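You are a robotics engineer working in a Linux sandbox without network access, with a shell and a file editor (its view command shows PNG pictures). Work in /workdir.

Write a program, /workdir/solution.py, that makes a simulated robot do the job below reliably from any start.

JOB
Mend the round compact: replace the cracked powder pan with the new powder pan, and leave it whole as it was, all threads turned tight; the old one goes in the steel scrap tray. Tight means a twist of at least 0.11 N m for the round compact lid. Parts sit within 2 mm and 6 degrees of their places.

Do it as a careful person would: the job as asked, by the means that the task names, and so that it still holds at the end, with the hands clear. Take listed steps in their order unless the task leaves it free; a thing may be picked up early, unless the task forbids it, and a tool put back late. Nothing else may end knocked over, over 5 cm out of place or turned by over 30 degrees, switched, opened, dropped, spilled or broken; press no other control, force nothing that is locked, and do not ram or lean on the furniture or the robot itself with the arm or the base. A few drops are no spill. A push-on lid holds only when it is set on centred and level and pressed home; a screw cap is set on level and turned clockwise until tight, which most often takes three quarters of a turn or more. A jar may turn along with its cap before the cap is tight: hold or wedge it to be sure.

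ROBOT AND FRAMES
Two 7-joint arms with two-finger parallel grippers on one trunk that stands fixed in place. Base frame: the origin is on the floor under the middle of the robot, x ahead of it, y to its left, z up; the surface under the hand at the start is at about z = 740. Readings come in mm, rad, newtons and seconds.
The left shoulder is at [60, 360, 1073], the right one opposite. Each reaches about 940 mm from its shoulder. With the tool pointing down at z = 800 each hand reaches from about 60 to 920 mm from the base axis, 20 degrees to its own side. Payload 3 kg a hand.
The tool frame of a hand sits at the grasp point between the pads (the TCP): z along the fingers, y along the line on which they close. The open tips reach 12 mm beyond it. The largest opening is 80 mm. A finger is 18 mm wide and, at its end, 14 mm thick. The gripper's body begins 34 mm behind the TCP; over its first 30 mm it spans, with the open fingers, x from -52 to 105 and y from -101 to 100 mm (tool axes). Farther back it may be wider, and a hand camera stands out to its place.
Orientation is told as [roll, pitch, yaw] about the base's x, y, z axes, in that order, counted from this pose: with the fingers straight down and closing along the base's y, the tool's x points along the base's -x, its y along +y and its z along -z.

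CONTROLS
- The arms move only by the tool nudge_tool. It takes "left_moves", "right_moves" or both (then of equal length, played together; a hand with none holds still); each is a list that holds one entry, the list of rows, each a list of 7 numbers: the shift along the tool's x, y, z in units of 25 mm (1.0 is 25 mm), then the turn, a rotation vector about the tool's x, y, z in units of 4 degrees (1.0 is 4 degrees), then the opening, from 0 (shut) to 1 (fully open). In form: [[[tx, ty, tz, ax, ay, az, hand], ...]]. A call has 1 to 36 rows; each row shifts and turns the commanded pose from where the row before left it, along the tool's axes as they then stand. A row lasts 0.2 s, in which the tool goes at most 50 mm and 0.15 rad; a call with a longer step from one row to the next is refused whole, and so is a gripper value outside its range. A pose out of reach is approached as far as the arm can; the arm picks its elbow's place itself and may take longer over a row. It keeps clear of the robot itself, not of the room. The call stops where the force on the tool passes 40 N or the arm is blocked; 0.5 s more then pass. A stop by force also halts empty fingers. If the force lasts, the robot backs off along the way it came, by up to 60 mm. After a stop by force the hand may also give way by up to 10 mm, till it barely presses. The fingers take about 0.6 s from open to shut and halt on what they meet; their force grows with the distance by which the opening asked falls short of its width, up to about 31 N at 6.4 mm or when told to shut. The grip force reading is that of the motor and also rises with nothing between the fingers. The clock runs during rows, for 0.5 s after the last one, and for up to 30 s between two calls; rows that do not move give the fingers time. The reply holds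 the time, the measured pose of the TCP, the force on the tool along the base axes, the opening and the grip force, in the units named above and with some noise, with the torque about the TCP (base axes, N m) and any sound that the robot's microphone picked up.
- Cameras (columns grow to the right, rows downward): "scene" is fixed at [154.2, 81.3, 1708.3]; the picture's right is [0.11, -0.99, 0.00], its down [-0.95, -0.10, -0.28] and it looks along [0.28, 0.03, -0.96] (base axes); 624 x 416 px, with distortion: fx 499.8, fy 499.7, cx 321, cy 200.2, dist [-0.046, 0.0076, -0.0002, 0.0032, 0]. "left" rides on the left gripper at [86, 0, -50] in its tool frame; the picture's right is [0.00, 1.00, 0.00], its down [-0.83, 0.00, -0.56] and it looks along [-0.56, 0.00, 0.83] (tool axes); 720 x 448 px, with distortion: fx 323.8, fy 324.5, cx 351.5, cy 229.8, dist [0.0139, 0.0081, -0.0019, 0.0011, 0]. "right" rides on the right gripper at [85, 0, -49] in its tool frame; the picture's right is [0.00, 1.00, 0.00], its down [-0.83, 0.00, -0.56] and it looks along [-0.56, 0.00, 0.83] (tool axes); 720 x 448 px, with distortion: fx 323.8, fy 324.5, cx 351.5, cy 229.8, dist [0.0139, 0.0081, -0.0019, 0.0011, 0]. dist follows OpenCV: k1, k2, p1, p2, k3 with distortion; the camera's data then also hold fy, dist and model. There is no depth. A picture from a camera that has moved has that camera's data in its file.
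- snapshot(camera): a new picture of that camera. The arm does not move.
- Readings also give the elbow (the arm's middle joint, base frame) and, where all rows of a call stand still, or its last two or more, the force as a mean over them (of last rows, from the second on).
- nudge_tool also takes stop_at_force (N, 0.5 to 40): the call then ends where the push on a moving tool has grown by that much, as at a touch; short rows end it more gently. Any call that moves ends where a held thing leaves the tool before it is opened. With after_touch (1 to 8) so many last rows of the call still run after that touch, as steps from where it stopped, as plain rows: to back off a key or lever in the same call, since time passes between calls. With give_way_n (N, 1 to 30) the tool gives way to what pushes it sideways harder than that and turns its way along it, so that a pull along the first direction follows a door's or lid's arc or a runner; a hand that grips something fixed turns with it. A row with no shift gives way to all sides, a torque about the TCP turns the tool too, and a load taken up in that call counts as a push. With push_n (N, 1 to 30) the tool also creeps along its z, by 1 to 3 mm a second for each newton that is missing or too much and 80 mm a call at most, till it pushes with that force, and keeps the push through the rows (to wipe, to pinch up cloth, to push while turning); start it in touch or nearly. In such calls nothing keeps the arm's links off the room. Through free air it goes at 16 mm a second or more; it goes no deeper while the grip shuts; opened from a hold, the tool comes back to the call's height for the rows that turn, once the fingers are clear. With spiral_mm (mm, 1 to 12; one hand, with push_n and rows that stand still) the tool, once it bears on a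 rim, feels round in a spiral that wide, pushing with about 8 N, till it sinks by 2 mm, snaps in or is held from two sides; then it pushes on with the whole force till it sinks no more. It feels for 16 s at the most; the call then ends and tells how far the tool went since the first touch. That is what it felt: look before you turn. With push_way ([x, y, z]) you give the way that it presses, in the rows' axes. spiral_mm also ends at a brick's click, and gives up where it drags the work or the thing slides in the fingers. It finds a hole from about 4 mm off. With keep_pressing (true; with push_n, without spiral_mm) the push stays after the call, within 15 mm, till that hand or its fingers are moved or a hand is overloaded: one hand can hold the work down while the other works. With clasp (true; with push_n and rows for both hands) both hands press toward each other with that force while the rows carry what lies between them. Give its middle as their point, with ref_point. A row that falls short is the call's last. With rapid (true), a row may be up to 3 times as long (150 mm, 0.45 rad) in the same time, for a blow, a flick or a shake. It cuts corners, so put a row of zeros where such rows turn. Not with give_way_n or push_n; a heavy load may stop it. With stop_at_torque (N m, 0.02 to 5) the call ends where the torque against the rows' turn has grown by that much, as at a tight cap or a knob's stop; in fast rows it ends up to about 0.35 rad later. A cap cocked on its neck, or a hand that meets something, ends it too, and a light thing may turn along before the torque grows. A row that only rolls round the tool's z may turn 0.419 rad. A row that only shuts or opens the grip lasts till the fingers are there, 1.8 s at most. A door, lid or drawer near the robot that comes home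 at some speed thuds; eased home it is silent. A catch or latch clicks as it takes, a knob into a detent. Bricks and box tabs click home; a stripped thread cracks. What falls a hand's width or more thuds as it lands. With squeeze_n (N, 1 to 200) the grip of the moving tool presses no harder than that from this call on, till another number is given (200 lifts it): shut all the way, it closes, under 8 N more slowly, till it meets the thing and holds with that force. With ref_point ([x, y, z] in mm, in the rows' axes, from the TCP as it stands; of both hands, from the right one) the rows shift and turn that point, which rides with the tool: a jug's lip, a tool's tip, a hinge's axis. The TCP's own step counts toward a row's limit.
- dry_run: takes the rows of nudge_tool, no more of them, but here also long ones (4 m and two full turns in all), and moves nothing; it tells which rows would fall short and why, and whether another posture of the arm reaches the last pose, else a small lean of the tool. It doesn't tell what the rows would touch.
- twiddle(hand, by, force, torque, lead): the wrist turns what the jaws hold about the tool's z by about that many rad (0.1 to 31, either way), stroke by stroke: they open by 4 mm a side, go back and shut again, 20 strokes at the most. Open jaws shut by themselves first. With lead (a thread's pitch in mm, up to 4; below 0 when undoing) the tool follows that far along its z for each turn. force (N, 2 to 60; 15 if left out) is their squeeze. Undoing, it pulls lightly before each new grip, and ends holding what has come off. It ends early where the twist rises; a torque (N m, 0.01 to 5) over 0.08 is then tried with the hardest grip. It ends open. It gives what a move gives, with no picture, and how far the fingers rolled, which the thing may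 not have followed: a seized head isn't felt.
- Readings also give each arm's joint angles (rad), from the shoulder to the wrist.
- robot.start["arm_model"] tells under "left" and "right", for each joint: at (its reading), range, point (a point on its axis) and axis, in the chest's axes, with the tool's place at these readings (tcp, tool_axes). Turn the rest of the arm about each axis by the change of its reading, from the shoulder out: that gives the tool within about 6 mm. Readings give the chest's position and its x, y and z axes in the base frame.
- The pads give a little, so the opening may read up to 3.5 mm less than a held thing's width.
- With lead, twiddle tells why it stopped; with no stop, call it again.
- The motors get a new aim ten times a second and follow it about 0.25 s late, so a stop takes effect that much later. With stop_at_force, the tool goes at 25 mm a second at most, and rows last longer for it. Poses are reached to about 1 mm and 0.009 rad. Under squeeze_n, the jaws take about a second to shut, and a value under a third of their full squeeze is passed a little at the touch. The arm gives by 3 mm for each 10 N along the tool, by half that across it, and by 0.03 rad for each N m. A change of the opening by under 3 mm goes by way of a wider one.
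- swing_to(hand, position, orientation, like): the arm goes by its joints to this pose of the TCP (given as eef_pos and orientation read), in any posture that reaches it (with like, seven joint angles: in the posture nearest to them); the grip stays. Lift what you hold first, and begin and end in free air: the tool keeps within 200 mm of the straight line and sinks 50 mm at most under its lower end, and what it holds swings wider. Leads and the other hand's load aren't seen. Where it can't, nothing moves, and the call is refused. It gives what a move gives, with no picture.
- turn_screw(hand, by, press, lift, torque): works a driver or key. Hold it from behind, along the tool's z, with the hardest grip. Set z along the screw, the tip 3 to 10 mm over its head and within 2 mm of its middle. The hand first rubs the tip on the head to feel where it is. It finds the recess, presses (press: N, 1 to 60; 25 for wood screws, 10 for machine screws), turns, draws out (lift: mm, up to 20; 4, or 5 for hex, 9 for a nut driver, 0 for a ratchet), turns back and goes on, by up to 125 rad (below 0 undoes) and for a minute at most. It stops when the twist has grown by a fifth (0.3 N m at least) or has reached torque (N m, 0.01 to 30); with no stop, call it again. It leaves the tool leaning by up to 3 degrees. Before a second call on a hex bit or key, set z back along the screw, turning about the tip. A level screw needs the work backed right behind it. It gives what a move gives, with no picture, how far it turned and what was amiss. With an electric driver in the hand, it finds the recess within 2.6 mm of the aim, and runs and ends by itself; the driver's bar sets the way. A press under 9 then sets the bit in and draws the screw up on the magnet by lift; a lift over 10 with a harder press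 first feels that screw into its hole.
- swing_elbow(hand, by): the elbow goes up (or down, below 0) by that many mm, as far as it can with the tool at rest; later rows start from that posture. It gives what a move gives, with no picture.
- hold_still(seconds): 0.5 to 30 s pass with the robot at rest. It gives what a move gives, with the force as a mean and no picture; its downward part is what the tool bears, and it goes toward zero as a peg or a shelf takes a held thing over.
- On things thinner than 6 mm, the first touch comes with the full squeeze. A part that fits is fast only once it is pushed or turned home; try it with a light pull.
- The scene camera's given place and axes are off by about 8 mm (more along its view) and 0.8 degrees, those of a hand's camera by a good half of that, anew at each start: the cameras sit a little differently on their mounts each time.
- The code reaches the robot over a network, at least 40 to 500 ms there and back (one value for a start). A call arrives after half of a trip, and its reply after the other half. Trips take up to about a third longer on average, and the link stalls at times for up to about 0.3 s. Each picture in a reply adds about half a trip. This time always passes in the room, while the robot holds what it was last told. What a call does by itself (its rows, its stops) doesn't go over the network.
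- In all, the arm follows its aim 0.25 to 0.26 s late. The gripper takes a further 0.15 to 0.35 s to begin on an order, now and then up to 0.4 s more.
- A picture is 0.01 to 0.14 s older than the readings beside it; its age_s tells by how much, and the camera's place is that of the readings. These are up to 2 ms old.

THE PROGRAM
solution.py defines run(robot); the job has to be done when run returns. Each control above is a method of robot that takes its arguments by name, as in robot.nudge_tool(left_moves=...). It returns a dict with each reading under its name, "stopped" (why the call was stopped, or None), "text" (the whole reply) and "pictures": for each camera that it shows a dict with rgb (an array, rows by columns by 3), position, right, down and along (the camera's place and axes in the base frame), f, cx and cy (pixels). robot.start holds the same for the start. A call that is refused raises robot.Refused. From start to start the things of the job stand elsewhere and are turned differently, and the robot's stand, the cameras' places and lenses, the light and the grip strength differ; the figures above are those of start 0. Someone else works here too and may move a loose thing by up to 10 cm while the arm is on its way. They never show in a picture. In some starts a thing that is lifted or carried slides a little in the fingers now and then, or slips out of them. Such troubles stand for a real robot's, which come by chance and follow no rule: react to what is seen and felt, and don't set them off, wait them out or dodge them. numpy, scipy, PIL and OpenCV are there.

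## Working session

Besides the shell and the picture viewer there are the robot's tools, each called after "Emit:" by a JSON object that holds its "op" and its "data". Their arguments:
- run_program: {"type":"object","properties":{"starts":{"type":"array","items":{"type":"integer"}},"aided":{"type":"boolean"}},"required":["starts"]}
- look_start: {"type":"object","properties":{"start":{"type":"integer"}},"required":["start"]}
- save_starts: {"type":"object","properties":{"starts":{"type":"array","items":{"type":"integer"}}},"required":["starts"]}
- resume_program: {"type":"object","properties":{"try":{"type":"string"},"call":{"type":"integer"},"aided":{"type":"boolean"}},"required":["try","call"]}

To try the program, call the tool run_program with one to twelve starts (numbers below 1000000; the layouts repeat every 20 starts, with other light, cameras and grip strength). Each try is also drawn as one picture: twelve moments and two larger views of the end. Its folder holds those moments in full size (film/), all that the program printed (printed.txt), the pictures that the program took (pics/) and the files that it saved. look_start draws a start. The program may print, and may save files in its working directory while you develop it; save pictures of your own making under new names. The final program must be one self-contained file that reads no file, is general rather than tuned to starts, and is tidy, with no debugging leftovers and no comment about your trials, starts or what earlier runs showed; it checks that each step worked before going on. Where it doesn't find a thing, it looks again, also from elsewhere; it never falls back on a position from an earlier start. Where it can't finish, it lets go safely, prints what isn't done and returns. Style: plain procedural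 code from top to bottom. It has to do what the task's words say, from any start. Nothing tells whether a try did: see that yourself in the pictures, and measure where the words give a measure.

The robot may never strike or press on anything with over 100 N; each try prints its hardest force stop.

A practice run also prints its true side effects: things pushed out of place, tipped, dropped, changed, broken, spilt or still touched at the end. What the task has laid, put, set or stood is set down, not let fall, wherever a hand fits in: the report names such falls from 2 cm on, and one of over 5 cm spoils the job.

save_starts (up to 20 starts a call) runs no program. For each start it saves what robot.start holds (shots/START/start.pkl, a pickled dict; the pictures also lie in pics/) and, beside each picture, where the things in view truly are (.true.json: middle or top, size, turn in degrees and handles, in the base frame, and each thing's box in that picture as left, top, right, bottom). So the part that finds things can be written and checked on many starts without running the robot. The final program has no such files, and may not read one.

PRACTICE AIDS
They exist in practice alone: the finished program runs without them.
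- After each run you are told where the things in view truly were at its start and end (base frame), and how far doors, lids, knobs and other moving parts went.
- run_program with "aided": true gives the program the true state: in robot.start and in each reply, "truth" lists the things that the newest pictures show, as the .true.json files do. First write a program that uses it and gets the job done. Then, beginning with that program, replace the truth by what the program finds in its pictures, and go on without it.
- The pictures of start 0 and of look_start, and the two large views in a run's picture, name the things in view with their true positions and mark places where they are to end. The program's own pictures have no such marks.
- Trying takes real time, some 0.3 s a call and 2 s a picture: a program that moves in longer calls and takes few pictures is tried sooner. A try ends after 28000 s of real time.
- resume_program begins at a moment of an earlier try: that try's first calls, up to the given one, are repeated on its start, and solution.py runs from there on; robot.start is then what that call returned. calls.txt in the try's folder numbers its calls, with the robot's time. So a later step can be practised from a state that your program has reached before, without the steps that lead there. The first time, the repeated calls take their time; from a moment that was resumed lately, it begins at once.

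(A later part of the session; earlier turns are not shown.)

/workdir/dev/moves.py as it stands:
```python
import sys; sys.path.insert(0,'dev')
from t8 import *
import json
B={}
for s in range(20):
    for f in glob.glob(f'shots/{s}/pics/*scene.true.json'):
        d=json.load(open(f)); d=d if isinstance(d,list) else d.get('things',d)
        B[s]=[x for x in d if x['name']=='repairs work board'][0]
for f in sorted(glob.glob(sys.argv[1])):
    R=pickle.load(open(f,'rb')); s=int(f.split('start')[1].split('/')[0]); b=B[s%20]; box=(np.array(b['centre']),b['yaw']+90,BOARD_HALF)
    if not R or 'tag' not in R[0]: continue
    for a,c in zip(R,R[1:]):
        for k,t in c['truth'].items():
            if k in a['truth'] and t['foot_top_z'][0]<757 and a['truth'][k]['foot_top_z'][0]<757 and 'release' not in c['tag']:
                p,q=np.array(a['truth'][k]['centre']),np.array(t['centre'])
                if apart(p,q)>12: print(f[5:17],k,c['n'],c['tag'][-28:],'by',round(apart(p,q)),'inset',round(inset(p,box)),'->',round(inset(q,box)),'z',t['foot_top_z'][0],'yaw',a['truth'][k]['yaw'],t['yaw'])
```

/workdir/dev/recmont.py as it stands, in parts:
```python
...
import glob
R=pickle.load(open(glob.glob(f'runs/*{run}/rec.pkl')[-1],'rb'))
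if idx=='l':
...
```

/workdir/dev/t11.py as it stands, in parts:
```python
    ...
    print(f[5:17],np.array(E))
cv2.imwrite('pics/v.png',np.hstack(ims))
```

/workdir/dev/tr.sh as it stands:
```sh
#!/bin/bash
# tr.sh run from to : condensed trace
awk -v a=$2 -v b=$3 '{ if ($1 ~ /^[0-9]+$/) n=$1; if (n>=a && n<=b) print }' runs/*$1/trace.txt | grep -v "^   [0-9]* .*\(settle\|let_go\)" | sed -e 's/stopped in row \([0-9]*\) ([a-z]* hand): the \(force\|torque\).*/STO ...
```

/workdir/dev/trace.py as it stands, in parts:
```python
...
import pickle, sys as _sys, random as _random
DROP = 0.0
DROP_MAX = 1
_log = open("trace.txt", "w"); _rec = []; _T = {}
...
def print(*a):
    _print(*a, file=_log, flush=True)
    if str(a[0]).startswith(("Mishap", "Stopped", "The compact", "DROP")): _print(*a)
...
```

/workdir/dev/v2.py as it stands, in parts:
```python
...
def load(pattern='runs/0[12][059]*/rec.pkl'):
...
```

Emit:
{"op": "run_program", "data": {"starts": [112,113,114,115,116,117,118,119,122,124,128,125], "aided": true}}

```text
start 112: the program ran to its end; ended at 523 s after 325 calls; force stops 0; side effects: none; picture: runs/034_start112/film.png
truly, at the start (base frame, mm): round compact base middle [361.0, 5.0, 760.0], turned -53.0 degrees; new powder pan middle [404.0, -149.0, 758.0], turned -136.0 degrees; round compact lid middle [361.0, 5.0, 780.0], turned -53.0 degrees; scrap tray top [501.0, 124.0, 756.0], turned -17.0 degrees; black sock tray middle [635.0, -375.0, 757.0], turned -90.0 degrees; steel scrap tray middle [501.0, 124.0, 759.0], turned -17.0 degrees; compact leaflet middle [829.0, 103.0, 873.0], turned -105.0 degrees; repairs work board middle [478.0, 44.0, 746.0], turned -91.0 degrees
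truly, at the end (base frame, mm): round compact base middle [368.0, -3.0, 760.0], turned -54.0 degrees; round compact lid middle [368.0, -3.0, 780.0], turned -1.0 degrees; cracked powder pan middle [501.0, 124.0, 762.0], turned -19.0 degrees; scrap tray top [502.0, 124.0, 756.0], turned -17.0 degrees; steel scrap tray middle [502.0, 124.0, 759.0], turned -17.0 degrees; repairs work board middle [479.0, 44.0, 746.0], turned -91.0 degrees; compact leaflet middle [829.0, 103.0, 873.0], turned -105.0 degrees; pink face cloth middle [406.0, -615.0, 761.0]; white guest towel middle [596.0, -600.0, 757.0]; black sock tray middle [635.0, -375.0, 757.0], turned -90.0 degrees
The compact is mended and the cracked pan is in the scrap tray.

start 113: the program ran to its end; ended at 663 s after 357 calls; force stops 0; side effects: none; picture: runs/034_start113/film.png
truly, at the start (base frame, mm): round compact base middle [563.0, -164.0, 760.0], turned -51.0 degrees; new powder pan middle [484.0, 23.0, 758.0], turned 135.0 degrees; round compact lid middle [563.0, -164.0, 780.0], turned -51.0 degrees; scrap tray top [612.0, 3.0, 756.0], turned 117.0 degrees; steel scrap tray middle [612.0, 3.0, 759.0], turned 117.0 degrees; repairs work board middle [526.0, -9.0, 746.0], turned -92.0 degrees; black sock tray middle [685.0, -475.0, 757.0], turned -90.0 degrees; compact leaflet middle [823.0, -20.0, 873.0], turned -93.0 degrees; pink face cloth middle [456.0, -715.0, 761.0]; white guest towel middle [646.0, -700.0, 757.0]
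truly, at the end (base frame, mm): round compact base middle [575.0, -155.0, 760.0], turned -52.0 degrees; new powder pan middle [574.0, -155.0, 770.0], turned 129.0 degrees; round compact lid middle [575.0, -155.0, 780.0], turned 0.0 degrees; cracked powder pan middle [607.0, 6.0, 762.0], turned -98.0 degrees; scrap tray top [612.0, 4.0, 756.0], turned 117.0 degrees; steel scrap tray middle [612.0, 4.0, 759.0], turned 117.0 degrees; repairs work board middle [527.0, -9.0, 746.0], turned -92.0 degrees; compact leaflet middle [823.0, -20.0, 873.0], turned -93.0 degrees
Mishap: the cracked pan slipped in the fingers or out of them.
DROP cracked pan [583.0, -103.0, 758.0] tilt 0 call 151
The compact is mended and the cracked pan is in the scrap tray.

start 114: the program ran to its end; ended at 556 s after 315 calls; force stops 0; side effects: none; picture: runs/034_start114/film.png
truly, at the start (base frame, mm): round compact base middle [577.0, -129.0, 760.0], turned -31.0 degrees; new powder pan middle [473.0, -50.0, 758.0], turned -22.0 degrees; round compact lid middle [577.0, -129.0, 780.0], turned -31.0 degrees; scrap tray top [547.0, 95.0, 756.0], turned -168.0 degrees; steel scrap tray middle [547.0, 95.0, 759.0], turned -168.0 degrees; repairs work board middle [541.0, 17.0, 746.0], turned -89.0 degrees; black sock tray middle [685.0, -425.0, 757.0], turned -90.0 degrees; compact leaflet middle [857.0, 107.0, 873.0], turned -90.0 degrees
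truly, at the end (base frame, mm): round compact base middle [586.0, -123.0, 760.0], turned -33.0 degrees; new powder pan middle [586.0, -123.0, 770.0], turned -13.0 degrees; round compact lid middle [586.0, -123.0, 780.0], turned 39.0 degrees; cracked powder pan middle [546.0, 96.0, 762.0], turned -58.0 degrees; scrap tray top [547.0, 95.0, 756.0], turned -168.0 degrees; steel scrap tray middle [547.0, 95.0, 759.0], turned -168.0 degrees; repairs work board middle [541.0, 17.0, 746.0], turned -89.0 degrees; compact leaflet middle [857.0, 107.0, 873.0], turned -90.0 degrees
The compact is mended and the cracked pan is in the scrap tray.

start 115: the program ran to its end; ended at 517 s after 311 calls; force stops 0; side effects: none; picture: runs/034_start115/film.png
truly, at the start (base frame, mm): round compact base middle [474.0, 72.0, 760.0], turned -121.0 degrees; new powder pan middle [482.0, -42.0, 758.0], turned -42.0 degrees; round compact lid middle [474.0, 72.0, 780.0], turned -121.0 degrees; scrap tray top [496.0, 215.0, 756.0], turned -116.0 degrees; steel scrap tray middle [496.0, 215.0, 759.0], turned -116.0 degrees; repairs work board middle [474.0, 131.0, 746.0], turned -89.0 degrees; compact leaflet middle [820.0, 145.0, 873.0], turned -83.0 degrees
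truly, at the end (base frame, mm): round compact base middle [483.0, 63.0, 760.0], turned -124.0 degrees; round compact lid middle [483.0, 63.0, 780.0], turned -100.0 degrees; cracked powder pan middle [497.0, 212.0, 762.0], turned -104.0 degrees; scrap tray top [496.0, 214.0, 756.0], turned -116.0 degrees; steel scrap tray middle [496.0, 214.0, 759.0], turned -116.0 degrees; repairs work board middle [474.0, 131.0, 746.0], turned -89.0 degrees; compact leaflet middle [820.0, 145.0, 873.0], turned -83.0 degrees; pink face cloth middle [406.0, -615.0, 761.0]; white guest towel middle [596.0, -600.0, 757.0]; black sock tray middle [635.0, -375.0, 757.0], turned -90.0 degrees
The compact is mended and the cracked pan is in the scrap tray.

start 116: the program ran to its end; ended at 568 s after 309 calls; force stops 0; side effects: none; picture: runs/034_start116/film.png
truly, at the start (base frame, mm): round compact base middle [473.0, 3.0, 760.0], turned -77.0 degrees; new powder pan middle [402.0, 39.0, 758.0], turned 88.0 degrees; round compact lid middle [473.0, 3.0, 780.0], turned -77.0 degrees; scrap tray top [509.0, 143.0, 756.0], turned -91.0 degrees; steel scrap tray middle [509.0, 143.0, 759.0], turned -91.0 degrees; compact leaflet middle [783.0, 55.0, 873.0], turned -106.0 degrees; black sock tray middle [585.0, -525.0, 757.0], turned -90.0 degrees; repairs work board middle [437.0, -21.0, 746.0], turned -91.0 degrees
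truly, at the end (base frame, mm): round compact base middle [483.0, -7.0, 760.0], turned -83.0 degrees; round compact lid middle [483.0, -7.0, 780.0], turned -27.0 degrees; cracked powder pan middle [505.0, 143.0, 762.0], turned -120.0 degrees; scrap tray top [510.0, 143.0, 756.0], turned -91.0 degrees; steel scrap tray middle [510.0, 143.0, 759.0], turned -91.0 degrees; repairs work board middle [438.0, -21.0, 746.0], turned -91.0 degrees; compact leaflet middle [783.0, 55.0, 873.0], turned -106.0 degrees; black sock tray middle [585.0, -525.0, 757.0], turned -90.0 degrees; pink face cloth middle [356.0, -765.0, 761.0]; white guest towel middle [546.0, -750.0, 757.0]
The compact is mended and the cracked pan is in the scrap tray.

start 117: the program ran to its end; ended at 605 s after 311 calls; force stops 0; side effects: none; picture: runs/034_start117/film.png
truly, at the start (base frame, mm): round compact base middle [377.0, 29.0, 760.0], turned -109.0 degrees; new powder pan middle [515.0, -26.0, 758.0], turned -12.0 degrees; round compact lid middle [377.0, 29.0, 780.0], turned -109.0 degrees; scrap tray top [514.0, 163.0, 756.0], turned -92.0 degrees; compact leaflet middle [734.0, -88.0, 873.0], turned -88.0 degrees; steel scrap tray middle [514.0, 163.0, 759.0], turned -92.0 degrees; repairs work board middle [438.0, 1.0, 746.0], turned -92.0 degrees; black sock tray middle [585.0, -475.0, 757.0], turned -90.0 degrees
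truly, at the end (base frame, mm): round compact base middle [386.0, 24.0, 760.0], turned -112.0 degrees; round compact lid middle [386.0, 24.0, 780.0], turned -60.0 degrees; cracked powder pan middle [513.0, 164.0, 762.0], turned -150.0 degrees; scrap tray top [514.0, 163.0, 756.0], turned -92.0 degrees; steel scrap tray middle [514.0, 163.0, 759.0], turned -92.0 degrees; repairs work board middle [438.0, 1.0, 746.0], turned -92.0 degrees; compact leaflet middle [734.0, -88.0, 873.0], turned -88.0 degrees; black sock tray middle [585.0, -475.0, 757.0], turned -90.0 degrees; pink face cloth middle [356.0, -715.0, 761.0]; white guest towel middle [546.0, -700.0, 757.0]
The compact is mended and the cracked pan is in the scrap tray.

start 118: the program ran to its end; ended at 632 s after 352 calls; force stops 0; side effects: none; picture: runs/034_start118/film.png
truly, at the start (base frame, mm): round compact base middle [614.0, -107.0, 760.0], turned -95.0 degrees; new powder pan middle [540.0, -30.0, 758.0], turned -137.0 degrees; round compact lid middle [614.0, -107.0, 780.0], turned -95.0 degrees; scrap tray top [614.0, -255.0, 756.0], turned -109.0 degrees; compact leaflet middle [886.0, 70.0, 873.0], turned -96.0 degrees; steel scrap tray middle [614.0, -255.0, 759.0], turned -109.0 degrees; repairs work board middle [579.0, -76.0, 746.0], turned -90.0 degrees; black sock tray middle [735.0, -525.0, 757.0], turned -90.0 degrees
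truly, at the end (base frame, mm): round compact base middle [623.0, -101.0, 760.0], turned -95.0 degrees; new powder pan middle [623.0, -101.0, 770.0], turned -134.0 degrees; round compact lid middle [623.0, -101.0, 780.0], turned -43.0 degrees; cracked powder pan middle [610.0, -252.0, 762.0], turned -60.0 degrees; scrap tray top [614.0, -254.0, 756.0], turned -109.0 degrees; steel scrap tray middle [614.0, -254.0, 759.0], turned -109.0 degrees; repairs work board middle [579.0, -75.0, 746.0], turned -90.0 degrees; black sock tray middle [735.0, -525.0, 757.0], turned -90.0 degrees; compact leaflet middle [886.0, 70.0, 873.0], turned -96.0 degrees
Mishap: the fingers closed to 0 mm, which isn't the new pan.
The compact is mended and the cracked pan is in the scrap tray.

start 119: the program ran to its end; ended at 831 s after 380 calls; force stops 0; side effects: none; picture: runs/034_start119/film.png
truly, at the start (base frame, mm): round compact base middle [352.0, -4.0, 760.0], turned -125.0 degrees; new powder pan middle [454.0, -107.0, 758.0], turned 135.0 degrees; round compact lid middle [352.0, -4.0, 780.0], turned -125.0 degrees; scrap tray top [498.0, 58.0, 756.0], turned -161.0 degrees; steel scrap tray middle [498.0, 58.0, 759.0], turned -161.0 degrees; compact leaflet middle [754.0, 16.0, 873.0], turned -96.0 degrees; black sock tray middle [585.0, -475.0, 757.0], turned -90.0 degrees; repairs work board middle [445.0, -10.0, 746.0], turned -90.0 degrees
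truly, at the end (base frame, mm): round compact base middle [357.0, 6.0, 760.0], turned -125.0 degrees; powder puff middle [358.0, 6.0, 785.0], turned -127.0 degrees; gold bezel middle [357.0, 6.0, 776.0], turned -111.0 degrees; round compact lid middle [357.0, 6.0, 780.0], turned -8.0 degrees; cracked powder pan middle [498.0, 57.0, 762.0], turned -133.0 degrees; scrap tray top [498.0, 58.0, 756.0], turned -161.0 degrees; steel scrap tray middle [498.0, 58.0, 759.0], turned -161.0 degrees; repairs work board middle [445.0, -10.0, 746.0], turned -90.0 degrees; compact leaflet middle [754.0, 16.0, 873.0], turned -96.0 degrees
Mishap: the lid slipped in the fingers or out of them.
DROP lid [364.0, 111.0, 768.0] tilt 180 call 60
The compact is mended and the cracked pan is in the scrap tray.

start 122: the program ran to its end; ended at 585 s after 340 calls; force stops 0; side effects: none; picture: runs/034_start122/film.png
truly, at the start (base frame, mm): round compact base middle [531.0, 46.0, 760.0], turned -104.0 degrees; new powder pan middle [444.0, 7.0, 758.0], turned 17.0 degrees; round compact lid middle [531.0, 46.0, 780.0], turned -104.0 degrees; scrap tray top [561.0, 179.0, 756.0], turned -91.0 degrees; repairs work board middle [489.0, 15.0, 746.0], turned -91.0 degrees; steel scrap tray middle [561.0, 179.0, 759.0], turned -91.0 degrees; compact leaflet middle [795.0, 55.0, 873.0], turned -95.0 degrees; black sock tray middle [635.0, -475.0, 757.0], turned -90.0 degrees
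truly, at the end (base frame, mm): round compact base middle [541.0, 40.0, 760.0], turned -106.0 degrees; round compact lid middle [541.0, 40.0, 780.0], turned -52.0 degrees; cracked powder pan middle [562.0, 180.0, 762.0], turned -146.0 degrees; scrap tray top [561.0, 178.0, 756.0], turned -91.0 degrees; steel scrap tray middle [561.0, 178.0, 759.0], turned -91.0 degrees; repairs work board middle [489.0, 14.0, 746.0], turned -91.0 degrees; compact leaflet middle [795.0, 55.0, 873.0], turned -95.0 degrees; pink face cloth middle [406.0, -715.0, 761.0]; black sock tray middle [635.0, -475.0, 757.0], turned -90.0 degrees; white guest towel middle [596.0, -700.0, 757.0]
The compact is mended and the cracked pan is in the scrap tray.

start 124: the program ran to its end; ended at 523 s after 324 calls; force stops 0; side effects: none; picture: runs/034_start124/film.png
truly, at the start (base frame, mm): round compact base middle [570.0, -99.0, 760.0], turned -112.0 degrees; new powder pan middle [653.0, -89.0, 758.0], turned -99.0 degrees; round compact lid middle [570.0, -99.0, 780.0], turned -112.0 degrees; scrap tray top [662.0, 136.0, 756.0], turned -94.0 degrees; steel scrap tray middle [662.0, 136.0, 759.0], turned -94.0 degrees; repairs work board middle [581.0, -24.0, 746.0], turned -94.0 degrees; compact leaflet middle [933.0, 17.0, 873.0], turned -92.0 degrees; black sock tray middle [735.0, -525.0, 757.0], turned -90.0 degrees
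truly, at the end (base frame, mm): round compact base middle [579.0, -102.0, 760.0], turned -111.0 degrees; round compact lid middle [579.0, -102.0, 780.0], turned -58.0 degrees; cracked powder pan middle [661.0, 136.0, 762.0], turned -153.0 degrees; scrap tray top [662.0, 135.0, 756.0], turned -94.0 degrees; steel scrap tray middle [662.0, 135.0, 759.0], turned -94.0 degrees; repairs work board middle [581.0, -24.0, 746.0], turned -94.0 degrees; compact leaflet middle [933.0, 17.0, 873.0], turned -92.0 degrees; pink face cloth middle [506.0, -765.0, 761.0]
The compact is mended and the cracked pan is in the scrap tray.

start 128: the program ran to its end; ended at 689 s after 348 calls; force stops 0; side effects: none; picture: runs/034_start128/film.png
truly, at the start (base frame, mm): round compact base middle [645.0, -151.0, 760.0], turned -46.0 degrees; new powder pan middle [504.0, -288.0, 758.0], turned 9.0 degrees; round compact lid middle [645.0, -151.0, 780.0], turned -46.0 degrees; scrap tray top [596.0, -9.0, 756.0], turned 12.0 degrees; steel scrap tray middle [596.0, -9.0, 759.0], turned 12.0 degrees; repairs work board middle [584.0, -67.0, 746.0], turned -86.0 degrees; black sock tray middle [735.0, -525.0, 757.0], turned -90.0 degrees
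truly, at the end (base frame, mm): round compact base middle [656.0, -145.0, 760.0], turned -47.0 degrees; round compact lid middle [656.0, -145.0, 780.0], turned 5.0 degrees; cracked powder pan middle [592.0, -9.0, 762.0], turned -73.0 degrees; scrap tray top [596.0, -9.0, 756.0], turned 12.0 degrees; steel scrap tray middle [596.0, -9.0, 759.0], turned 12.0 degrees; repairs work board middle [584.0, -67.0, 746.0], turned -86.0 degrees; compact leaflet middle [922.0, -47.0, 873.0], turned -91.0 degrees
The compact is mended and the cracked pan is in the scrap tray.

start 125: the program ran to its end; ended at 571 s after 325 calls; force stops 0; side effects: none; picture: runs/034_start125/film.png
truly, at the start (base frame, mm): round compact base middle [486.0, 24.0, 760.0], turned -60.0 degrees; new powder pan middle [521.0, -107.0, 758.0], turned 100.0 degrees; round compact lid middle [486.0, 24.0, 780.0], turned -60.0 degrees; scrap tray top [501.0, 152.0, 756.0], turned -22.0 degrees; steel scrap tray middle [501.0, 152.0, 759.0], turned -22.0 degrees; black sock tray middle [685.0, -375.0, 757.0], turned -90.0 degrees; repairs work board middle [523.0, 80.0, 746.0], turned -92.0 degrees; compact leaflet middle [868.0, 188.0, 873.0], turned -90.0 degrees
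truly, at the end (base frame, mm): round compact base middle [496.0, 19.0, 760.0], turned -61.0 degrees; round compact lid middle [496.0, 19.0, 780.0], turned -23.0 degrees; cracked powder pan middle [500.0, 151.0, 762.0], turned -27.0 degrees; scrap tray top [502.0, 152.0, 756.0], turned -22.0 degrees; steel scrap tray middle [502.0, 152.0, 759.0], turned -22.0 degrees; repairs work board middle [524.0, 80.0, 746.0], turned -92.0 degrees; compact leaflet middle [868.0, 188.0, 873.0], turned -90.0 degrees; pink face cloth middle [456.0, -615.0, 761.0]; white guest towel middle [646.0, -600.0, 757.0]
The compact is mended and the cracked pan is in the scrap tray.
```

```bash
cd /workdir; bash dev/tr.sh 034_start119 53 62 | cut -c1-200; bash dev/tr.sh 034_start113 144 152 | cut -c1-200; python3 dev/moves.py 'runs/034*/rec.pkl'; grep -H "in hand" runs/03[34]*/trace.txt | awk '{gsub(/\[|\]/," "); s=0; for(i=1;i<=NF;i++) if ($i ~ /^-?[0-9]+\.$/ && ($i+0>1 || $i+0<-1)) s=1; if (s || $NF+0>3) print}' | cut -c1-120; python3 - <<'EOF'
import pickle,glob
for f in sorted(glob.glob('runs/034*/rec.pkl')):
    R=pickle.load(open(f,'rb'))
    r=[r for r in R if r['tag']=='close>put_in>seat>find>look'][-1]['truth']
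    print(f[9:17],'puff-base yaw',r['powder puff']['yaw']-r['round compact base']['yaw'],end='; ')
EOF
```

```text
   54 pick>sink>shift 139.4 [352.7, -1.4, 791.2] 0 F [-0.2, -0.1, -0.3] T 0.02 w 74.6 0.1
   55 pick>stay 141.4 [352.8, -1.5, 791.2] 0 F [-0.5, 0.1, -0.9] T 0.01 w 58.3 22.9
   56 pick>fly 142.9 [352.1, -2.4, 821.8] 0 F [0.6, 0.4, -0.3] T -0.02 w 58.3 22.4
   57 park>set_down>carry>travel>fly 146.2 [345.4, 101.0, 822.7] -30 F [1.0, -1.3, 0.2] T -0.04 w 0.0 18.1 stopped in row 9 (right hand): the held thing left the tool; th
Mishap: the lid slipped in the fingers or out of them.
   58 recover>fly 147.7 [345.5, 100.7, 836.3] -30 F [-0.2, -1.2, 0.0] T -0.02 w 0.0 18.0
   59 find>travel>fly 149.6 [398.9, 87.1, 837.8] -15 F [0.4, 0.1, -1.1] T -0.02 w 0.0 18.2
      truth powder puff [352.0, -1.0, 785.0] tilt 0
      truth gold bezel [353.0, -2.0, 776.0] tilt 0
      truth round compact lid [364.0, 111.0, 768.0] tilt 180
DROP lid [364.0, 111.0, 768.0] tilt 180 call 60
   60 find>look picture 11
   61 find>travel>fly 152.8 [419.3, 112.3, 837.4] 0 F [0.2, -0.3, 0.2] T 0.02 w 0.0 18.2
   62 find>look picture 12
   145 scrap>pick>stay 268.3 [565.1, -162.6, 783.1] 0 F [-0.9, -0.7, 0.3] T 0.02 w 38.8 21.0
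   146 scrap>pick>fly 269.7 [565.8, -163.8, 811.3] 0 F [0.4, -0.9, -1.0] T 0.0 w 38.8 20.8
   147 scrap>set_down>carry>travel>fly 272.7 [594.4, -48.7, 811.6] -10 F [-0.2, 2.3, -0.6] T 0.02 w 0.0 16.0 stopped in row 12 (right hand): the held thing left the tool;
Mishap: the cracked pan slipped in the fingers or out of them.
   148 recover>fly 274.0 [596.0, -51.5, 836.9] -10 F [-0.6, -0.4, 0.1] T -0.03 w 0.0 16.4
   149 scrap>find_tray>travel>fly 275.4 [596.0, -51.9, 881.7] -10 F [0.2, -0.2, -0.1] T -0.02 w 0.0 17.0
   150 scrap>find_tray>travel>fly 277.0 [608.4, 5.1, 881.8] 0 F [0.1, -0.7, -0.2] T -0.01 w 0.0 16.3
      truth cracked powder pan [583.0, -103.0, 758.0] tilt 0
DROP cracked pan [583.0, -103.0, 758.0] tilt 0 call 151
   151 scrap>find_tray>look picture 21
   152 scrap>find>travel>fly 279.3 [650.1, -47.8, 882.6] 0 F [-0.3, 0.6, 0.2] T 0.03 w 0.0 16.6
034_start115 powder puff 140 put_in>take_off>find>look by 59 inset 80 -> 55 z 752.0 yaw -132.0 -132.0
034_start118 new powder pan 168 put_in>take_off>find>look by 71 inset 126 -> 117 z 752.0 yaw -137.0 -143.0
runs/033_start110/trace.txt:      in hand puff  -0. -0. -2.  tilt 4
runs/033_start111/trace.txt:      in hand puff  -0. -0. -2.  tilt 3
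runs/034_start122/trace.txt:      in hand bezel   0.  1. -2.  tilt 0
start112 puff-base yaw -1.0; start113 puff-base yaw -1.0; start114 puff-base yaw 1.0; start115 puff-base yaw 1.0; start116 puff-base yaw 1.0; start117 puff-base yaw 0.0; start118 puff-base yaw 0.0; start119 puff-base yaw -2.0; start122 puff-base yaw 0.0; start124 puff-base yaw -1.0; start125 puff-base yaw 1.0; start128 puff-base yaw 0.0; 
```

```bash
cd /workdir; cp dev/main.py dev/main_v4.py; cat dev/main.py dev/trace.py | sed 's/^DROP = 0.0/DROP = 0.45/; s/^DROP_MAX = 1/DROP_MAX = 2/' > solution.py
```

```text
(no output)
```

Emit:
{"op": "run_program", "data": {"starts": [140,142,144,146,148,149,151,153,156,157], "aided": true}}

```text
start 140: the program ran to its end; ended at 278 s after 104 calls; force stops 0; side effects: none; picture: runs/035_start140/film.png
truly, at the start (base frame, mm): round compact base middle [388.0, 12.0, 760.0], turned -129.0 degrees; new powder pan middle [397.0, 104.0, 758.0], turned 2.0 degrees; round compact lid middle [388.0, 12.0, 780.0], turned -129.0 degrees; scrap tray top [504.0, 231.0, 756.0], turned -90.0 degrees; steel scrap tray middle [504.0, 231.0, 759.0], turned -90.0 degrees; compact leaflet middle [739.0, 70.0, 873.0], turned -96.0 degrees; repairs work board middle [434.0, 66.0, 746.0], turned -90.0 degrees
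truly, at the end (base frame, mm): round compact base middle [389.0, 8.0, 760.0], turned -126.0 degrees; new powder pan middle [397.0, 104.0, 758.0], turned 2.0 degrees; gold bezel middle [389.0, 8.0, 776.0], turned -126.0 degrees; round compact lid middle [393.0, 12.0, 789.0], turned 110.0 degrees; scrap tray top [504.0, 231.0, 756.0], turned -90.0 degrees; repairs work board middle [434.0, 66.0, 746.0], turned -90.0 degrees; steel scrap tray middle [504.0, 231.0, 759.0], turned -90.0 degrees; compact leaflet middle [739.0, 70.0, 873.0], turned -96.0 degrees; pink face cloth middle [356.0, -665.0, 761.0]; black sock tray middle [585.0, -425.0, 757.0], turned -90.0 degrees; white guest towel middle [546.0, -650.0, 757.0]
Mishap: the lid slipped in the fingers or out of them.
DROP lid [393.0, 12.0, 789.0] tilt 19 call 67
Mishap: something is in the hand's way.
Mishap: something is in the hand's way.
Mishap: something is in the hand's way.
Mishap: something is in the hand's way.
Mishap: something is in the hand's way.
Stopped: something is in the hand's way. Not done: take off the lid, take out the puff, take off the bezel, put the cracked pan in the tray, put in the new pan, snap on the bezel, put in the puff, screw the lid tight, see that the cracked pan is still in the tray.

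start 142: the program ran to its end; ended at 410 s after 248 calls; force stops 0; side effects: none; picture: runs/035_start142/film.png
truly, at the start (base frame, mm): round compact base middle [531.0, 46.0, 760.0], turned -104.0 degrees; new powder pan middle [444.0, 7.0, 758.0], turned 17.0 degrees; round compact lid middle [531.0, 46.0, 780.0], turned -104.0 degrees; scrap tray top [561.0, 179.0, 756.0], turned -91.0 degrees; steel scrap tray middle [561.0, 179.0, 759.0], turned -91.0 degrees; repairs work board middle [489.0, 15.0, 746.0], turned -91.0 degrees; compact leaflet middle [795.0, 55.0, 873.0], turned -95.0 degrees; black sock tray middle [635.0, -475.0, 757.0], turned -90.0 degrees
truly, at the end (base frame, mm): round compact base middle [522.0, 30.0, 760.0], turned -109.0 degrees; new powder pan middle [444.0, 7.0, 758.0], turned 17.0 degrees; powder puff middle [442.0, 97.0, 757.0], turned -100.0 degrees; gold bezel middle [487.0, -90.0, 758.0], turned -101.0 degrees; round compact lid middle [581.0, -47.0, 768.0], turned 134.0 degrees; cracked powder pan middle [544.0, 71.0, 772.0], turned -60.0 degrees; scrap tray top [561.0, 178.0, 756.0], turned -91.0 degrees; repairs work board middle [489.0, 14.0, 746.0], turned -91.0 degrees; steel scrap tray middle [561.0, 178.0, 759.0], turned -91.0 degrees; compact leaflet middle [795.0, 55.0, 873.0], turned -95.0 degrees; pink face cloth middle [406.0, -715.0, 761.0]; black sock tray middle [635.0, -475.0, 757.0], turned -90.0 degrees; white guest towel middle [596.0, -700.0, 757.0]
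Mishap: the puff slipped in the fingers or out of them.
DROP puff [475.0, 78.0, 757.0] tilt 0 call 88
Mishap: the puff slipped in the fingers or out of them.
DROP puff [442.0, 97.0, 757.0] tilt 0 call 99
Mishap: the cracked pan slipped in the fingers or out of them.
DROP cracked pan [538.0, 76.0, 771.0] tilt 49 call 147
Mishap: the fingers closed to 12 mm, which isn't the cracked pan.
Mishap: the cracked pan wasn't found.
Mishap: the cracked pan wasn't found.
Mishap: the cracked pan wasn't found.
Mishap: the cracked pan wasn't found.
Stopped: the cracked pan wasn't found. Not done: put the cracked pan in the tray, put in the new pan, snap on the bezel, put in the puff, screw the lid tight, see that the cracked pan is still in the tray.

start 144: the program ran to its end; ended at 618 s after 333 calls; force stops 0; side effects: none; picture: runs/035_start144/film.png
truly, at the start (base frame, mm): round compact base middle [570.0, -99.0, 760.0], turned -112.0 degrees; new powder pan middle [653.0, -89.0, 758.0], turned -99.0 degrees; round compact lid middle [570.0, -99.0, 780.0], turned -112.0 degrees; scrap tray top [662.0, 136.0, 756.0], turned -94.0 degrees; steel scrap tray middle [662.0, 136.0, 759.0], turned -94.0 degrees; black sock tray middle [735.0, -525.0, 757.0], turned -90.0 degrees; repairs work board middle [581.0, -24.0, 746.0], turned -94.0 degrees
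truly, at the end (base frame, mm): round compact base middle [579.0, -108.0, 760.0], turned -111.0 degrees; round compact lid middle [579.0, -108.0, 780.0], turned -56.0 degrees; cracked powder pan middle [663.0, 137.0, 762.0], turned -152.0 degrees; scrap tray top [662.0, 135.0, 756.0], turned -94.0 degrees; steel scrap tray middle [662.0, 135.0, 759.0], turned -94.0 degrees; repairs work board middle [581.0, -25.0, 746.0], turned -94.0 degrees; compact leaflet middle [933.0, 17.0, 873.0], turned -92.0 degrees; pink face cloth middle [506.0, -765.0, 761.0]
Mishap: the bezel slipped in the fingers or out of them.
DROP bezel [607.0, -54.0, 758.0] tilt 0 call 181
Mishap: the bezel slipped in the fingers or out of them.
DROP bezel [613.0, -31.0, 758.0] tilt 0 call 192
The compact is mended and the cracked pan is in the scrap tray.

start 146: the program ran to its end; ended at 821 s after 481 calls; force stops 0; side effects: none; picture: runs/035_start146/film.png
truly, at the start (base frame, mm): round compact base middle [502.0, -39.0, 760.0], turned -124.0 degrees; new powder pan middle [352.0, 35.0, 758.0], turned -12.0 degrees; round compact lid middle [502.0, -39.0, 780.0], turned -124.0 degrees; scrap tray top [498.0, 179.0, 756.0], turned -88.0 degrees; steel scrap tray middle [498.0, 179.0, 759.0], turned -88.0 degrees; compact leaflet middle [758.0, -24.0, 873.0], turned -89.0 degrees; black sock tray middle [585.0, -475.0, 757.0], turned -90.0 degrees; repairs work board middle [433.0, 12.0, 746.0], turned -88.0 degrees
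truly, at the end (base frame, mm): round compact base middle [512.0, -50.0, 760.0], turned -126.0 degrees; round compact lid middle [512.0, -50.0, 780.0], turned -57.0 degrees; cracked powder pan middle [496.0, 180.0, 762.0], turned 140.0 degrees; scrap tray top [499.0, 179.0, 756.0], turned -88.0 degrees; steel scrap tray middle [499.0, 179.0, 759.0], turned -88.0 degrees; repairs work board middle [433.0, 12.0, 746.0], turned -88.0 degrees; compact leaflet middle [758.0, -24.0, 873.0], turned -89.0 degrees; black sock tray middle [585.0, -475.0, 757.0], turned -90.0 degrees; pink face cloth middle [356.0, -715.0, 761.0]; white guest towel middle [546.0, -700.0, 757.0]
Mishap: the bezel slipped in the fingers or out of them.
DROP bezel [505.0, -42.0, 777.0] tilt 0 call 110
Mishap: the bezel slipped in the fingers or out of them.
DROP bezel [465.0, 8.0, 758.0] tilt 0 call 126
Mishap: the cracked pan slipped in the fingers or out of them.
DROP cracked pan [500.0, 46.0, 758.0] tilt 0 call 160
Mishap: the new pan slipped in the fingers or out of them.
DROP new pan [454.0, 0.0, 767.0] tilt 31 call 202
Mishap: the puff slipped in the fingers or out of them.
DROP puff [554.0, -32.0, 763.0] tilt 16 call 319
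Mishap: the puff slipped in the fingers or out of them.
DROP puff [487.0, -10.0, 771.0] tilt 55 call 356
The compact is mended and the cracked pan is in the scrap tray.

start 148: the program ran to its end; ended at 715 s after 391 calls; force stops 0; side effects: none; picture: runs/035_start148/film.png
truly, at the start (base frame, mm): round compact base middle [645.0, -150.0, 760.0], turned -46.0 degrees; new powder pan middle [504.0, -288.0, 758.0], turned 9.0 degrees; round compact lid middle [645.0, -150.0, 780.0], turned -46.0 degrees; scrap tray top [596.0, -9.0, 756.0], turned 12.0 degrees; steel scrap tray middle [596.0, -9.0, 759.0], turned 12.0 degrees; repairs work board middle [584.0, -67.0, 746.0], turned -86.0 degrees; compact leaflet middle [922.0, -47.0, 873.0], turned -91.0 degrees; black sock tray middle [735.0, -525.0, 757.0], turned -90.0 degrees
truly, at the end (base frame, mm): round compact base middle [650.0, -137.0, 760.0], turned -42.0 degrees; new powder pan middle [649.0, -137.0, 770.0], turned 9.0 degrees; powder puff middle [649.0, -130.0, 786.0], turned -48.0 degrees; gold bezel middle [650.0, -137.0, 776.0], turned -48.0 degrees; round compact lid middle [638.0, -193.0, 776.0], turned 141.0 degrees; cracked powder pan middle [596.0, -27.0, 762.0], turned -69.0 degrees; scrap tray top [596.0, -9.0, 756.0], turned 12.0 degrees; repairs work board middle [584.0, -67.0, 746.0], turned -86.0 degrees; steel scrap tray middle [596.0, -9.0, 759.0], turned 12.0 degrees; compact leaflet middle [922.0, -47.0, 873.0], turned -91.0 degrees; black sock tray middle [735.0, -525.0, 757.0], turned -90.0 degrees
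Mishap: the bezel slipped in the fingers or out of them.
DROP bezel [618.0, -152.0, 772.0] tilt 38 call 114
Mishap: the bezel slipped in the fingers or out of them.
DROP bezel [540.0, -167.0, 758.0] tilt 0 call 130
Mishap: the cracked pan slipped in the fingers or out of them.
DROP cracked pan [596.0, -26.0, 762.0] tilt 0 call 152
Mishap: the new pan slipped in the fingers or out of them.
DROP new pan [511.0, -283.0, 758.0] tilt 0 call 171
Mishap: the new pan slipped in the fingers or out of them.
DROP new pan [521.0, -277.0, 758.0] tilt 0 call 185
Mishap: the fingers closed to 0 mm, which isn't the bezel.
Mishap: the lid slipped in the fingers or out of them.
DROP lid [670.0, -177.0, 784.0] tilt 47 call 328
Mishap: something is in the hand's way.
Mishap: the fingers closed to 5 mm, which isn't the lid.
Mishap: the lid slipped in the fingers or out of them.
DROP lid [637.0, -187.0, 782.0] tilt 35 call 364
Mishap: the fingers closed to 0 mm, which isn't the lid.
Mishap: something is in the hand's way.
Stopped: something is in the hand's way. Not done: screw the lid tight, see that the cracked pan is still in the tray.

start 149: the program ran to its end; ended at 207 s after 104 calls; force stops 0; side effects: none; picture: runs/035_start149/film.png
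truly, at the start (base frame, mm): round compact base middle [459.0, -77.0, 760.0], turned -42.0 degrees; new powder pan middle [380.0, -64.0, 758.0], turned 177.0 degrees; round compact lid middle [459.0, -77.0, 780.0], turned -42.0 degrees; scrap tray top [423.0, 57.0, 756.0], turned -54.0 degrees; black sock tray middle [635.0, -475.0, 757.0], turned -90.0 degrees; compact leaflet middle [826.0, 34.0, 873.0], turned -71.0 degrees; repairs work board middle [477.0, -22.0, 746.0], turned -89.0 degrees; steel scrap tray middle [423.0, 57.0, 759.0], turned -54.0 degrees
truly, at the end (base frame, mm): round compact base middle [461.0, -76.0, 760.0], turned -39.0 degrees; new powder pan middle [380.0, -64.0, 758.0], turned 177.0 degrees; round compact lid middle [463.0, -71.0, 788.0], turned -167.0 degrees; scrap tray top [423.0, 57.0, 756.0], turned -54.0 degrees; repairs work board middle [477.0, -22.0, 746.0], turned -89.0 degrees; steel scrap tray middle [423.0, 57.0, 759.0], turned -54.0 degrees; compact leaflet middle [826.0, 34.0, 873.0], turned -71.0 degrees
Mishap: the lid slipped in the fingers or out of them.
DROP lid [463.0, -71.0, 788.0] tilt 19 call 76
Mishap: something is in the hand's way.
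Mishap: something is in the hand's way.
Mishap: something is in the hand's way.
Mishap: something is in the hand's way.
Mishap: something is in the hand's way.
Stopped: something is in the hand's way. Not done: take off the lid, take out the puff, take off the bezel, put the cracked pan in the tray, put in the new pan, snap on the bezel, put in the puff, screw the lid tight, see that the cracked pan is still in the tray.

start 151: the program ran to its end; ended at 2362 s after 1068 calls; force stops 0; side effects: none; picture: runs/035_start151/film.png
truly, at the start (base frame, mm): round compact base middle [390.0, -23.0, 760.0], turned -58.0 degrees; new powder pan middle [564.0, -66.0, 758.0], turned -140.0 degrees; round compact lid middle [390.0, -23.0, 780.0], turned -58.0 degrees; scrap tray top [558.0, 101.0, 756.0], turned -90.0 degrees; steel scrap tray middle [558.0, 101.0, 759.0], turned -90.0 degrees; repairs work board middle [487.0, -63.0, 746.0], turned -90.0 degrees; black sock tray middle [635.0, -525.0, 757.0], turned -90.0 degrees; compact leaflet middle [835.0, -20.0, 873.0], turned -76.0 degrees
truly, at the end (base frame, mm): round compact base middle [483.0, 82.0, 768.0], turned -37.0 degrees; round compact lid middle [476.0, 82.0, 791.0], turned -174.0 degrees; cracked powder pan middle [558.0, 103.0, 762.0], turned -100.0 degrees; scrap tray top [559.0, 101.0, 756.0], turned -91.0 degrees; steel scrap tray middle [559.0, 101.0, 759.0], turned -91.0 degrees; repairs work board middle [487.0, -64.0, 746.0], turned -90.0 degrees; compact leaflet middle [835.0, -20.0, 873.0], turned -76.0 degrees; black sock tray middle [635.0, -525.0, 757.0], turned -90.0 degrees; pink face cloth middle [406.0, -765.0, 761.0]
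Mishap: the bezel slipped in the fingers or out of them.
DROP bezel [450.0, -33.0, 758.0] tilt 0 call 189
Mishap: the bezel slipped in the fingers or out of them.
DROP bezel [472.0, -41.0, 758.0] tilt 0 call 198
DROP lid [439.0, -53.0, 808.0] tilt 1 call 282
Mishap: the lid stands 6.5 mm too high.
Mishap: the lid slipped in the fingers or out of them.
DROP lid [482.0, -123.0, 784.0] tilt 0 call 334
Mishap: the lid doesn't come to lie on the board.
Mishap: the lid doesn't come to lie on the board.
Mishap: the lid doesn't come to lie on the board.
Mishap: something is in the hand's way.
Stopped: something is in the hand's way. Not done: screw the lid tight, see that the cracked pan is still in the tray.

start 153: the program ran to its end; ended at 559 s after 326 calls; force stops 0; side effects: none; picture: runs/035_start153/film.png
truly, at the start (base frame, mm): round compact base middle [563.0, -164.0, 760.0], turned -51.0 degrees; new powder pan middle [484.0, 23.0, 758.0], turned 135.0 degrees; round compact lid middle [563.0, -164.0, 780.0], turned -51.0 degrees; scrap tray top [612.0, 4.0, 756.0], turned 117.0 degrees; black sock tray middle [685.0, -475.0, 757.0], turned -90.0 degrees; repairs work board middle [526.0, -9.0, 746.0], turned -92.0 degrees; steel scrap tray middle [612.0, 4.0, 759.0], turned 117.0 degrees
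truly, at the end (base frame, mm): round compact base middle [566.0, -163.0, 760.0], turned -46.0 degrees; new powder pan middle [597.0, -144.0, 769.0], turned 122.0 degrees; powder puff middle [412.0, -177.0, 757.0], turned -46.0 degrees; gold bezel middle [641.0, -114.0, 758.0], turned -61.0 degrees; round compact lid middle [480.0, -108.0, 768.0], turned 103.0 degrees; cracked powder pan middle [610.0, 2.0, 762.0], turned -61.0 degrees; scrap tray top [612.0, 4.0, 756.0], turned 117.0 degrees; steel scrap tray middle [612.0, 4.0, 759.0], turned 117.0 degrees; compact leaflet middle [823.0, -19.0, 873.0], turned -93.0 degrees; repairs work board middle [526.0, -9.0, 746.0], turned -92.0 degrees
Mishap: the lid slipped in the fingers or out of them.
DROP lid [477.0, -131.0, 768.0] tilt 180 call 67
Mishap: the cracked pan slipped in the fingers or out of them.
DROP cracked pan [569.0, -149.0, 775.0] tilt 0 call 199
Mishap: the new pan slipped in the fingers or out of them.
DROP new pan [526.0, -29.0, 758.0] tilt 0 call 241
Mishap: the new pan slipped in the fingers or out of them.
DROP new pan [597.0, -144.0, 769.0] tilt 144 call 255
Mishap: the new pan wasn't found.
Mishap: the new pan wasn't found.
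Mishap: the new pan wasn't found.
Mishap: the new pan wasn't found.
Stopped: the new pan wasn't found. Not done: put in the new pan, snap on the bezel, put in the puff, screw the lid tight, see that the cracked pan is still in the tray.

start 156: the program ran to its end; ended at 706 s after 359 calls; force stops 0; side effects: none; picture: runs/035_start156/film.png
truly, at the start (base frame, mm): round compact base middle [473.0, 3.0, 760.0], turned -77.0 degrees; new powder pan middle [402.0, 39.0, 758.0], turned 88.0 degrees; round compact lid middle [473.0, 3.0, 780.0], turned -77.0 degrees; scrap tray top [509.0, 143.0, 756.0], turned -91.0 degrees; steel scrap tray middle [509.0, 143.0, 759.0], turned -91.0 degrees; compact leaflet middle [783.0, 55.0, 873.0], turned -106.0 degrees; repairs work board middle [437.0, -21.0, 746.0], turned -91.0 degrees; black sock tray middle [585.0, -525.0, 757.0], turned -90.0 degrees
truly, at the end (base frame, mm): round compact base middle [484.0, -3.0, 760.0], turned -81.0 degrees; round compact lid middle [484.0, -3.0, 780.0], turned -27.0 degrees; cracked powder pan middle [511.0, 143.0, 762.0], turned -120.0 degrees; scrap tray top [510.0, 143.0, 756.0], turned -91.0 degrees; steel scrap tray middle [510.0, 143.0, 759.0], turned -91.0 degrees; repairs work board middle [438.0, -21.0, 746.0], turned -91.0 degrees; compact leaflet middle [783.0, 55.0, 873.0], turned -106.0 degrees; black sock tray middle [585.0, -525.0, 757.0], turned -90.0 degrees; pink face cloth middle [356.0, -765.0, 761.0]; white guest towel middle [546.0, -750.0, 757.0]
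Mishap: the puff slipped in the fingers or out of them.
DROP puff [440.0, -49.0, 757.0] tilt 0 call 91
Mishap: the puff slipped in the fingers or out of them.
DROP puff [427.0, -63.0, 757.0] tilt 0 call 105
Mishap: the bezel slipped in the fingers or out of them.
DROP bezel [378.0, -21.0, 758.0] tilt 0 call 120
Mishap: the new pan slipped in the fingers or out of them.
DROP new pan [486.0, -3.0, 775.0] tilt 0 call 165
Mishap: the new pan slipped in the fingers or out of them.
DROP new pan [468.0, 13.0, 775.0] tilt 0 call 175
The compact is mended and the cracked pan is in the scrap tray.

start 157: the program ran to its end; ended at 494 s after 251 calls; force stops 0; side effects: none; picture: runs/035_start157/film.png
truly, at the start (base frame, mm): round compact base middle [377.0, 29.0, 760.0], turned -109.0 degrees; new powder pan middle [515.0, -26.0, 758.0], turned -12.0 degrees; round compact lid middle [377.0, 29.0, 780.0], turned -109.0 degrees; scrap tray top [514.0, 163.0, 756.0], turned -92.0 degrees; compact leaflet middle [734.0, -88.0, 873.0], turned -88.0 degrees; repairs work board middle [438.0, 1.0, 746.0], turned -92.0 degrees; steel scrap tray middle [514.0, 163.0, 759.0], turned -92.0 degrees; black sock tray middle [585.0, -475.0, 757.0], turned -90.0 degrees
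truly, at the end (base frame, mm): round compact base middle [380.0, 28.0, 760.0], turned -105.0 degrees; new powder pan middle [413.0, 10.0, 768.0], turned -47.0 degrees; powder puff middle [359.0, 128.0, 757.0], turned -90.0 degrees; gold bezel middle [324.0, -134.0, 758.0], turned -75.0 degrees; round compact lid middle [400.0, -61.0, 768.0], turned 114.0 degrees; cracked powder pan middle [513.0, 163.0, 762.0], turned -135.0 degrees; scrap tray top [514.0, 163.0, 756.0], turned -92.0 degrees; steel scrap tray middle [514.0, 163.0, 759.0], turned -92.0 degrees; repairs work board middle [438.0, 1.0, 746.0], turned -92.0 degrees; compact leaflet middle [734.0, -88.0, 873.0], turned -88.0 degrees; black sock tray middle [585.0, -475.0, 757.0], turned -90.0 degrees; pink face cloth middle [356.0, -715.0, 761.0]; white guest towel middle [546.0, -700.0, 757.0]
Mishap: the lid slipped in the fingers or out of them.
DROP lid [400.0, -61.0, 768.0] tilt 0 call 64
Mishap: the new pan slipped in the fingers or out of them.
DROP new pan [413.0, 10.0, 768.0] tilt 36 call 159
Mishap: the new pan wasn't found.
Mishap: the new pan wasn't found.
Mishap: the new pan wasn't found.
Mishap: the new pan wasn't found.
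Mishap: the new pan wasn't found.
Stopped: the new pan wasn't found. Not done: put in the new pan, snap on the bezel, put in the puff, screw the lid tight, see that the cracked pan is still in the tray.
```

```bash
cd /workdir; cmp dev/main.py dev/main_v4.py && echo same; cat > dev/dropmont.py <<'EOF'
import sys,pickle,cv2,numpy as np,glob
# dropmont.py run:call ... -> first 'find' picture at or after each call
ims=[]
for a in sys.argv[2:]:
    run,n=a.split(':'); R=pickle.load(open(glob.glob(f'runs/*{run}/rec.pkl')[-1],'rb'))
    i,r=[(i,r) for i,r in enumerate(R) if r['n']>=int(n) and 'find>look' in r['tag']][0]
    im=np.ascontiguousarray(cv2.imdecode(r['pic']['rgb'],1)[:360,120:600,::-1]); cv2.putText(im,f"{run} #{i} n{r['n']}",(4,14),0,0.45,(0,255,255),1); ims.append(im)
cols=int(sys.argv[1])
while len(ims)%cols: ims.append(ims[0]*0)
cv2.imwrite('pics/v.png',np.vstack([np.hstack(ims[i:i+cols]) for i in range(0,len(ims),cols)]))
EOF
python3 dev/dropmont.py 3 035_start140:67 035_start149:76 035_start142:147 035_start142:175 035_start153:255 035_start157:159 035_start148:328 035_start148:364 035_start151:300
```

```text
same
```

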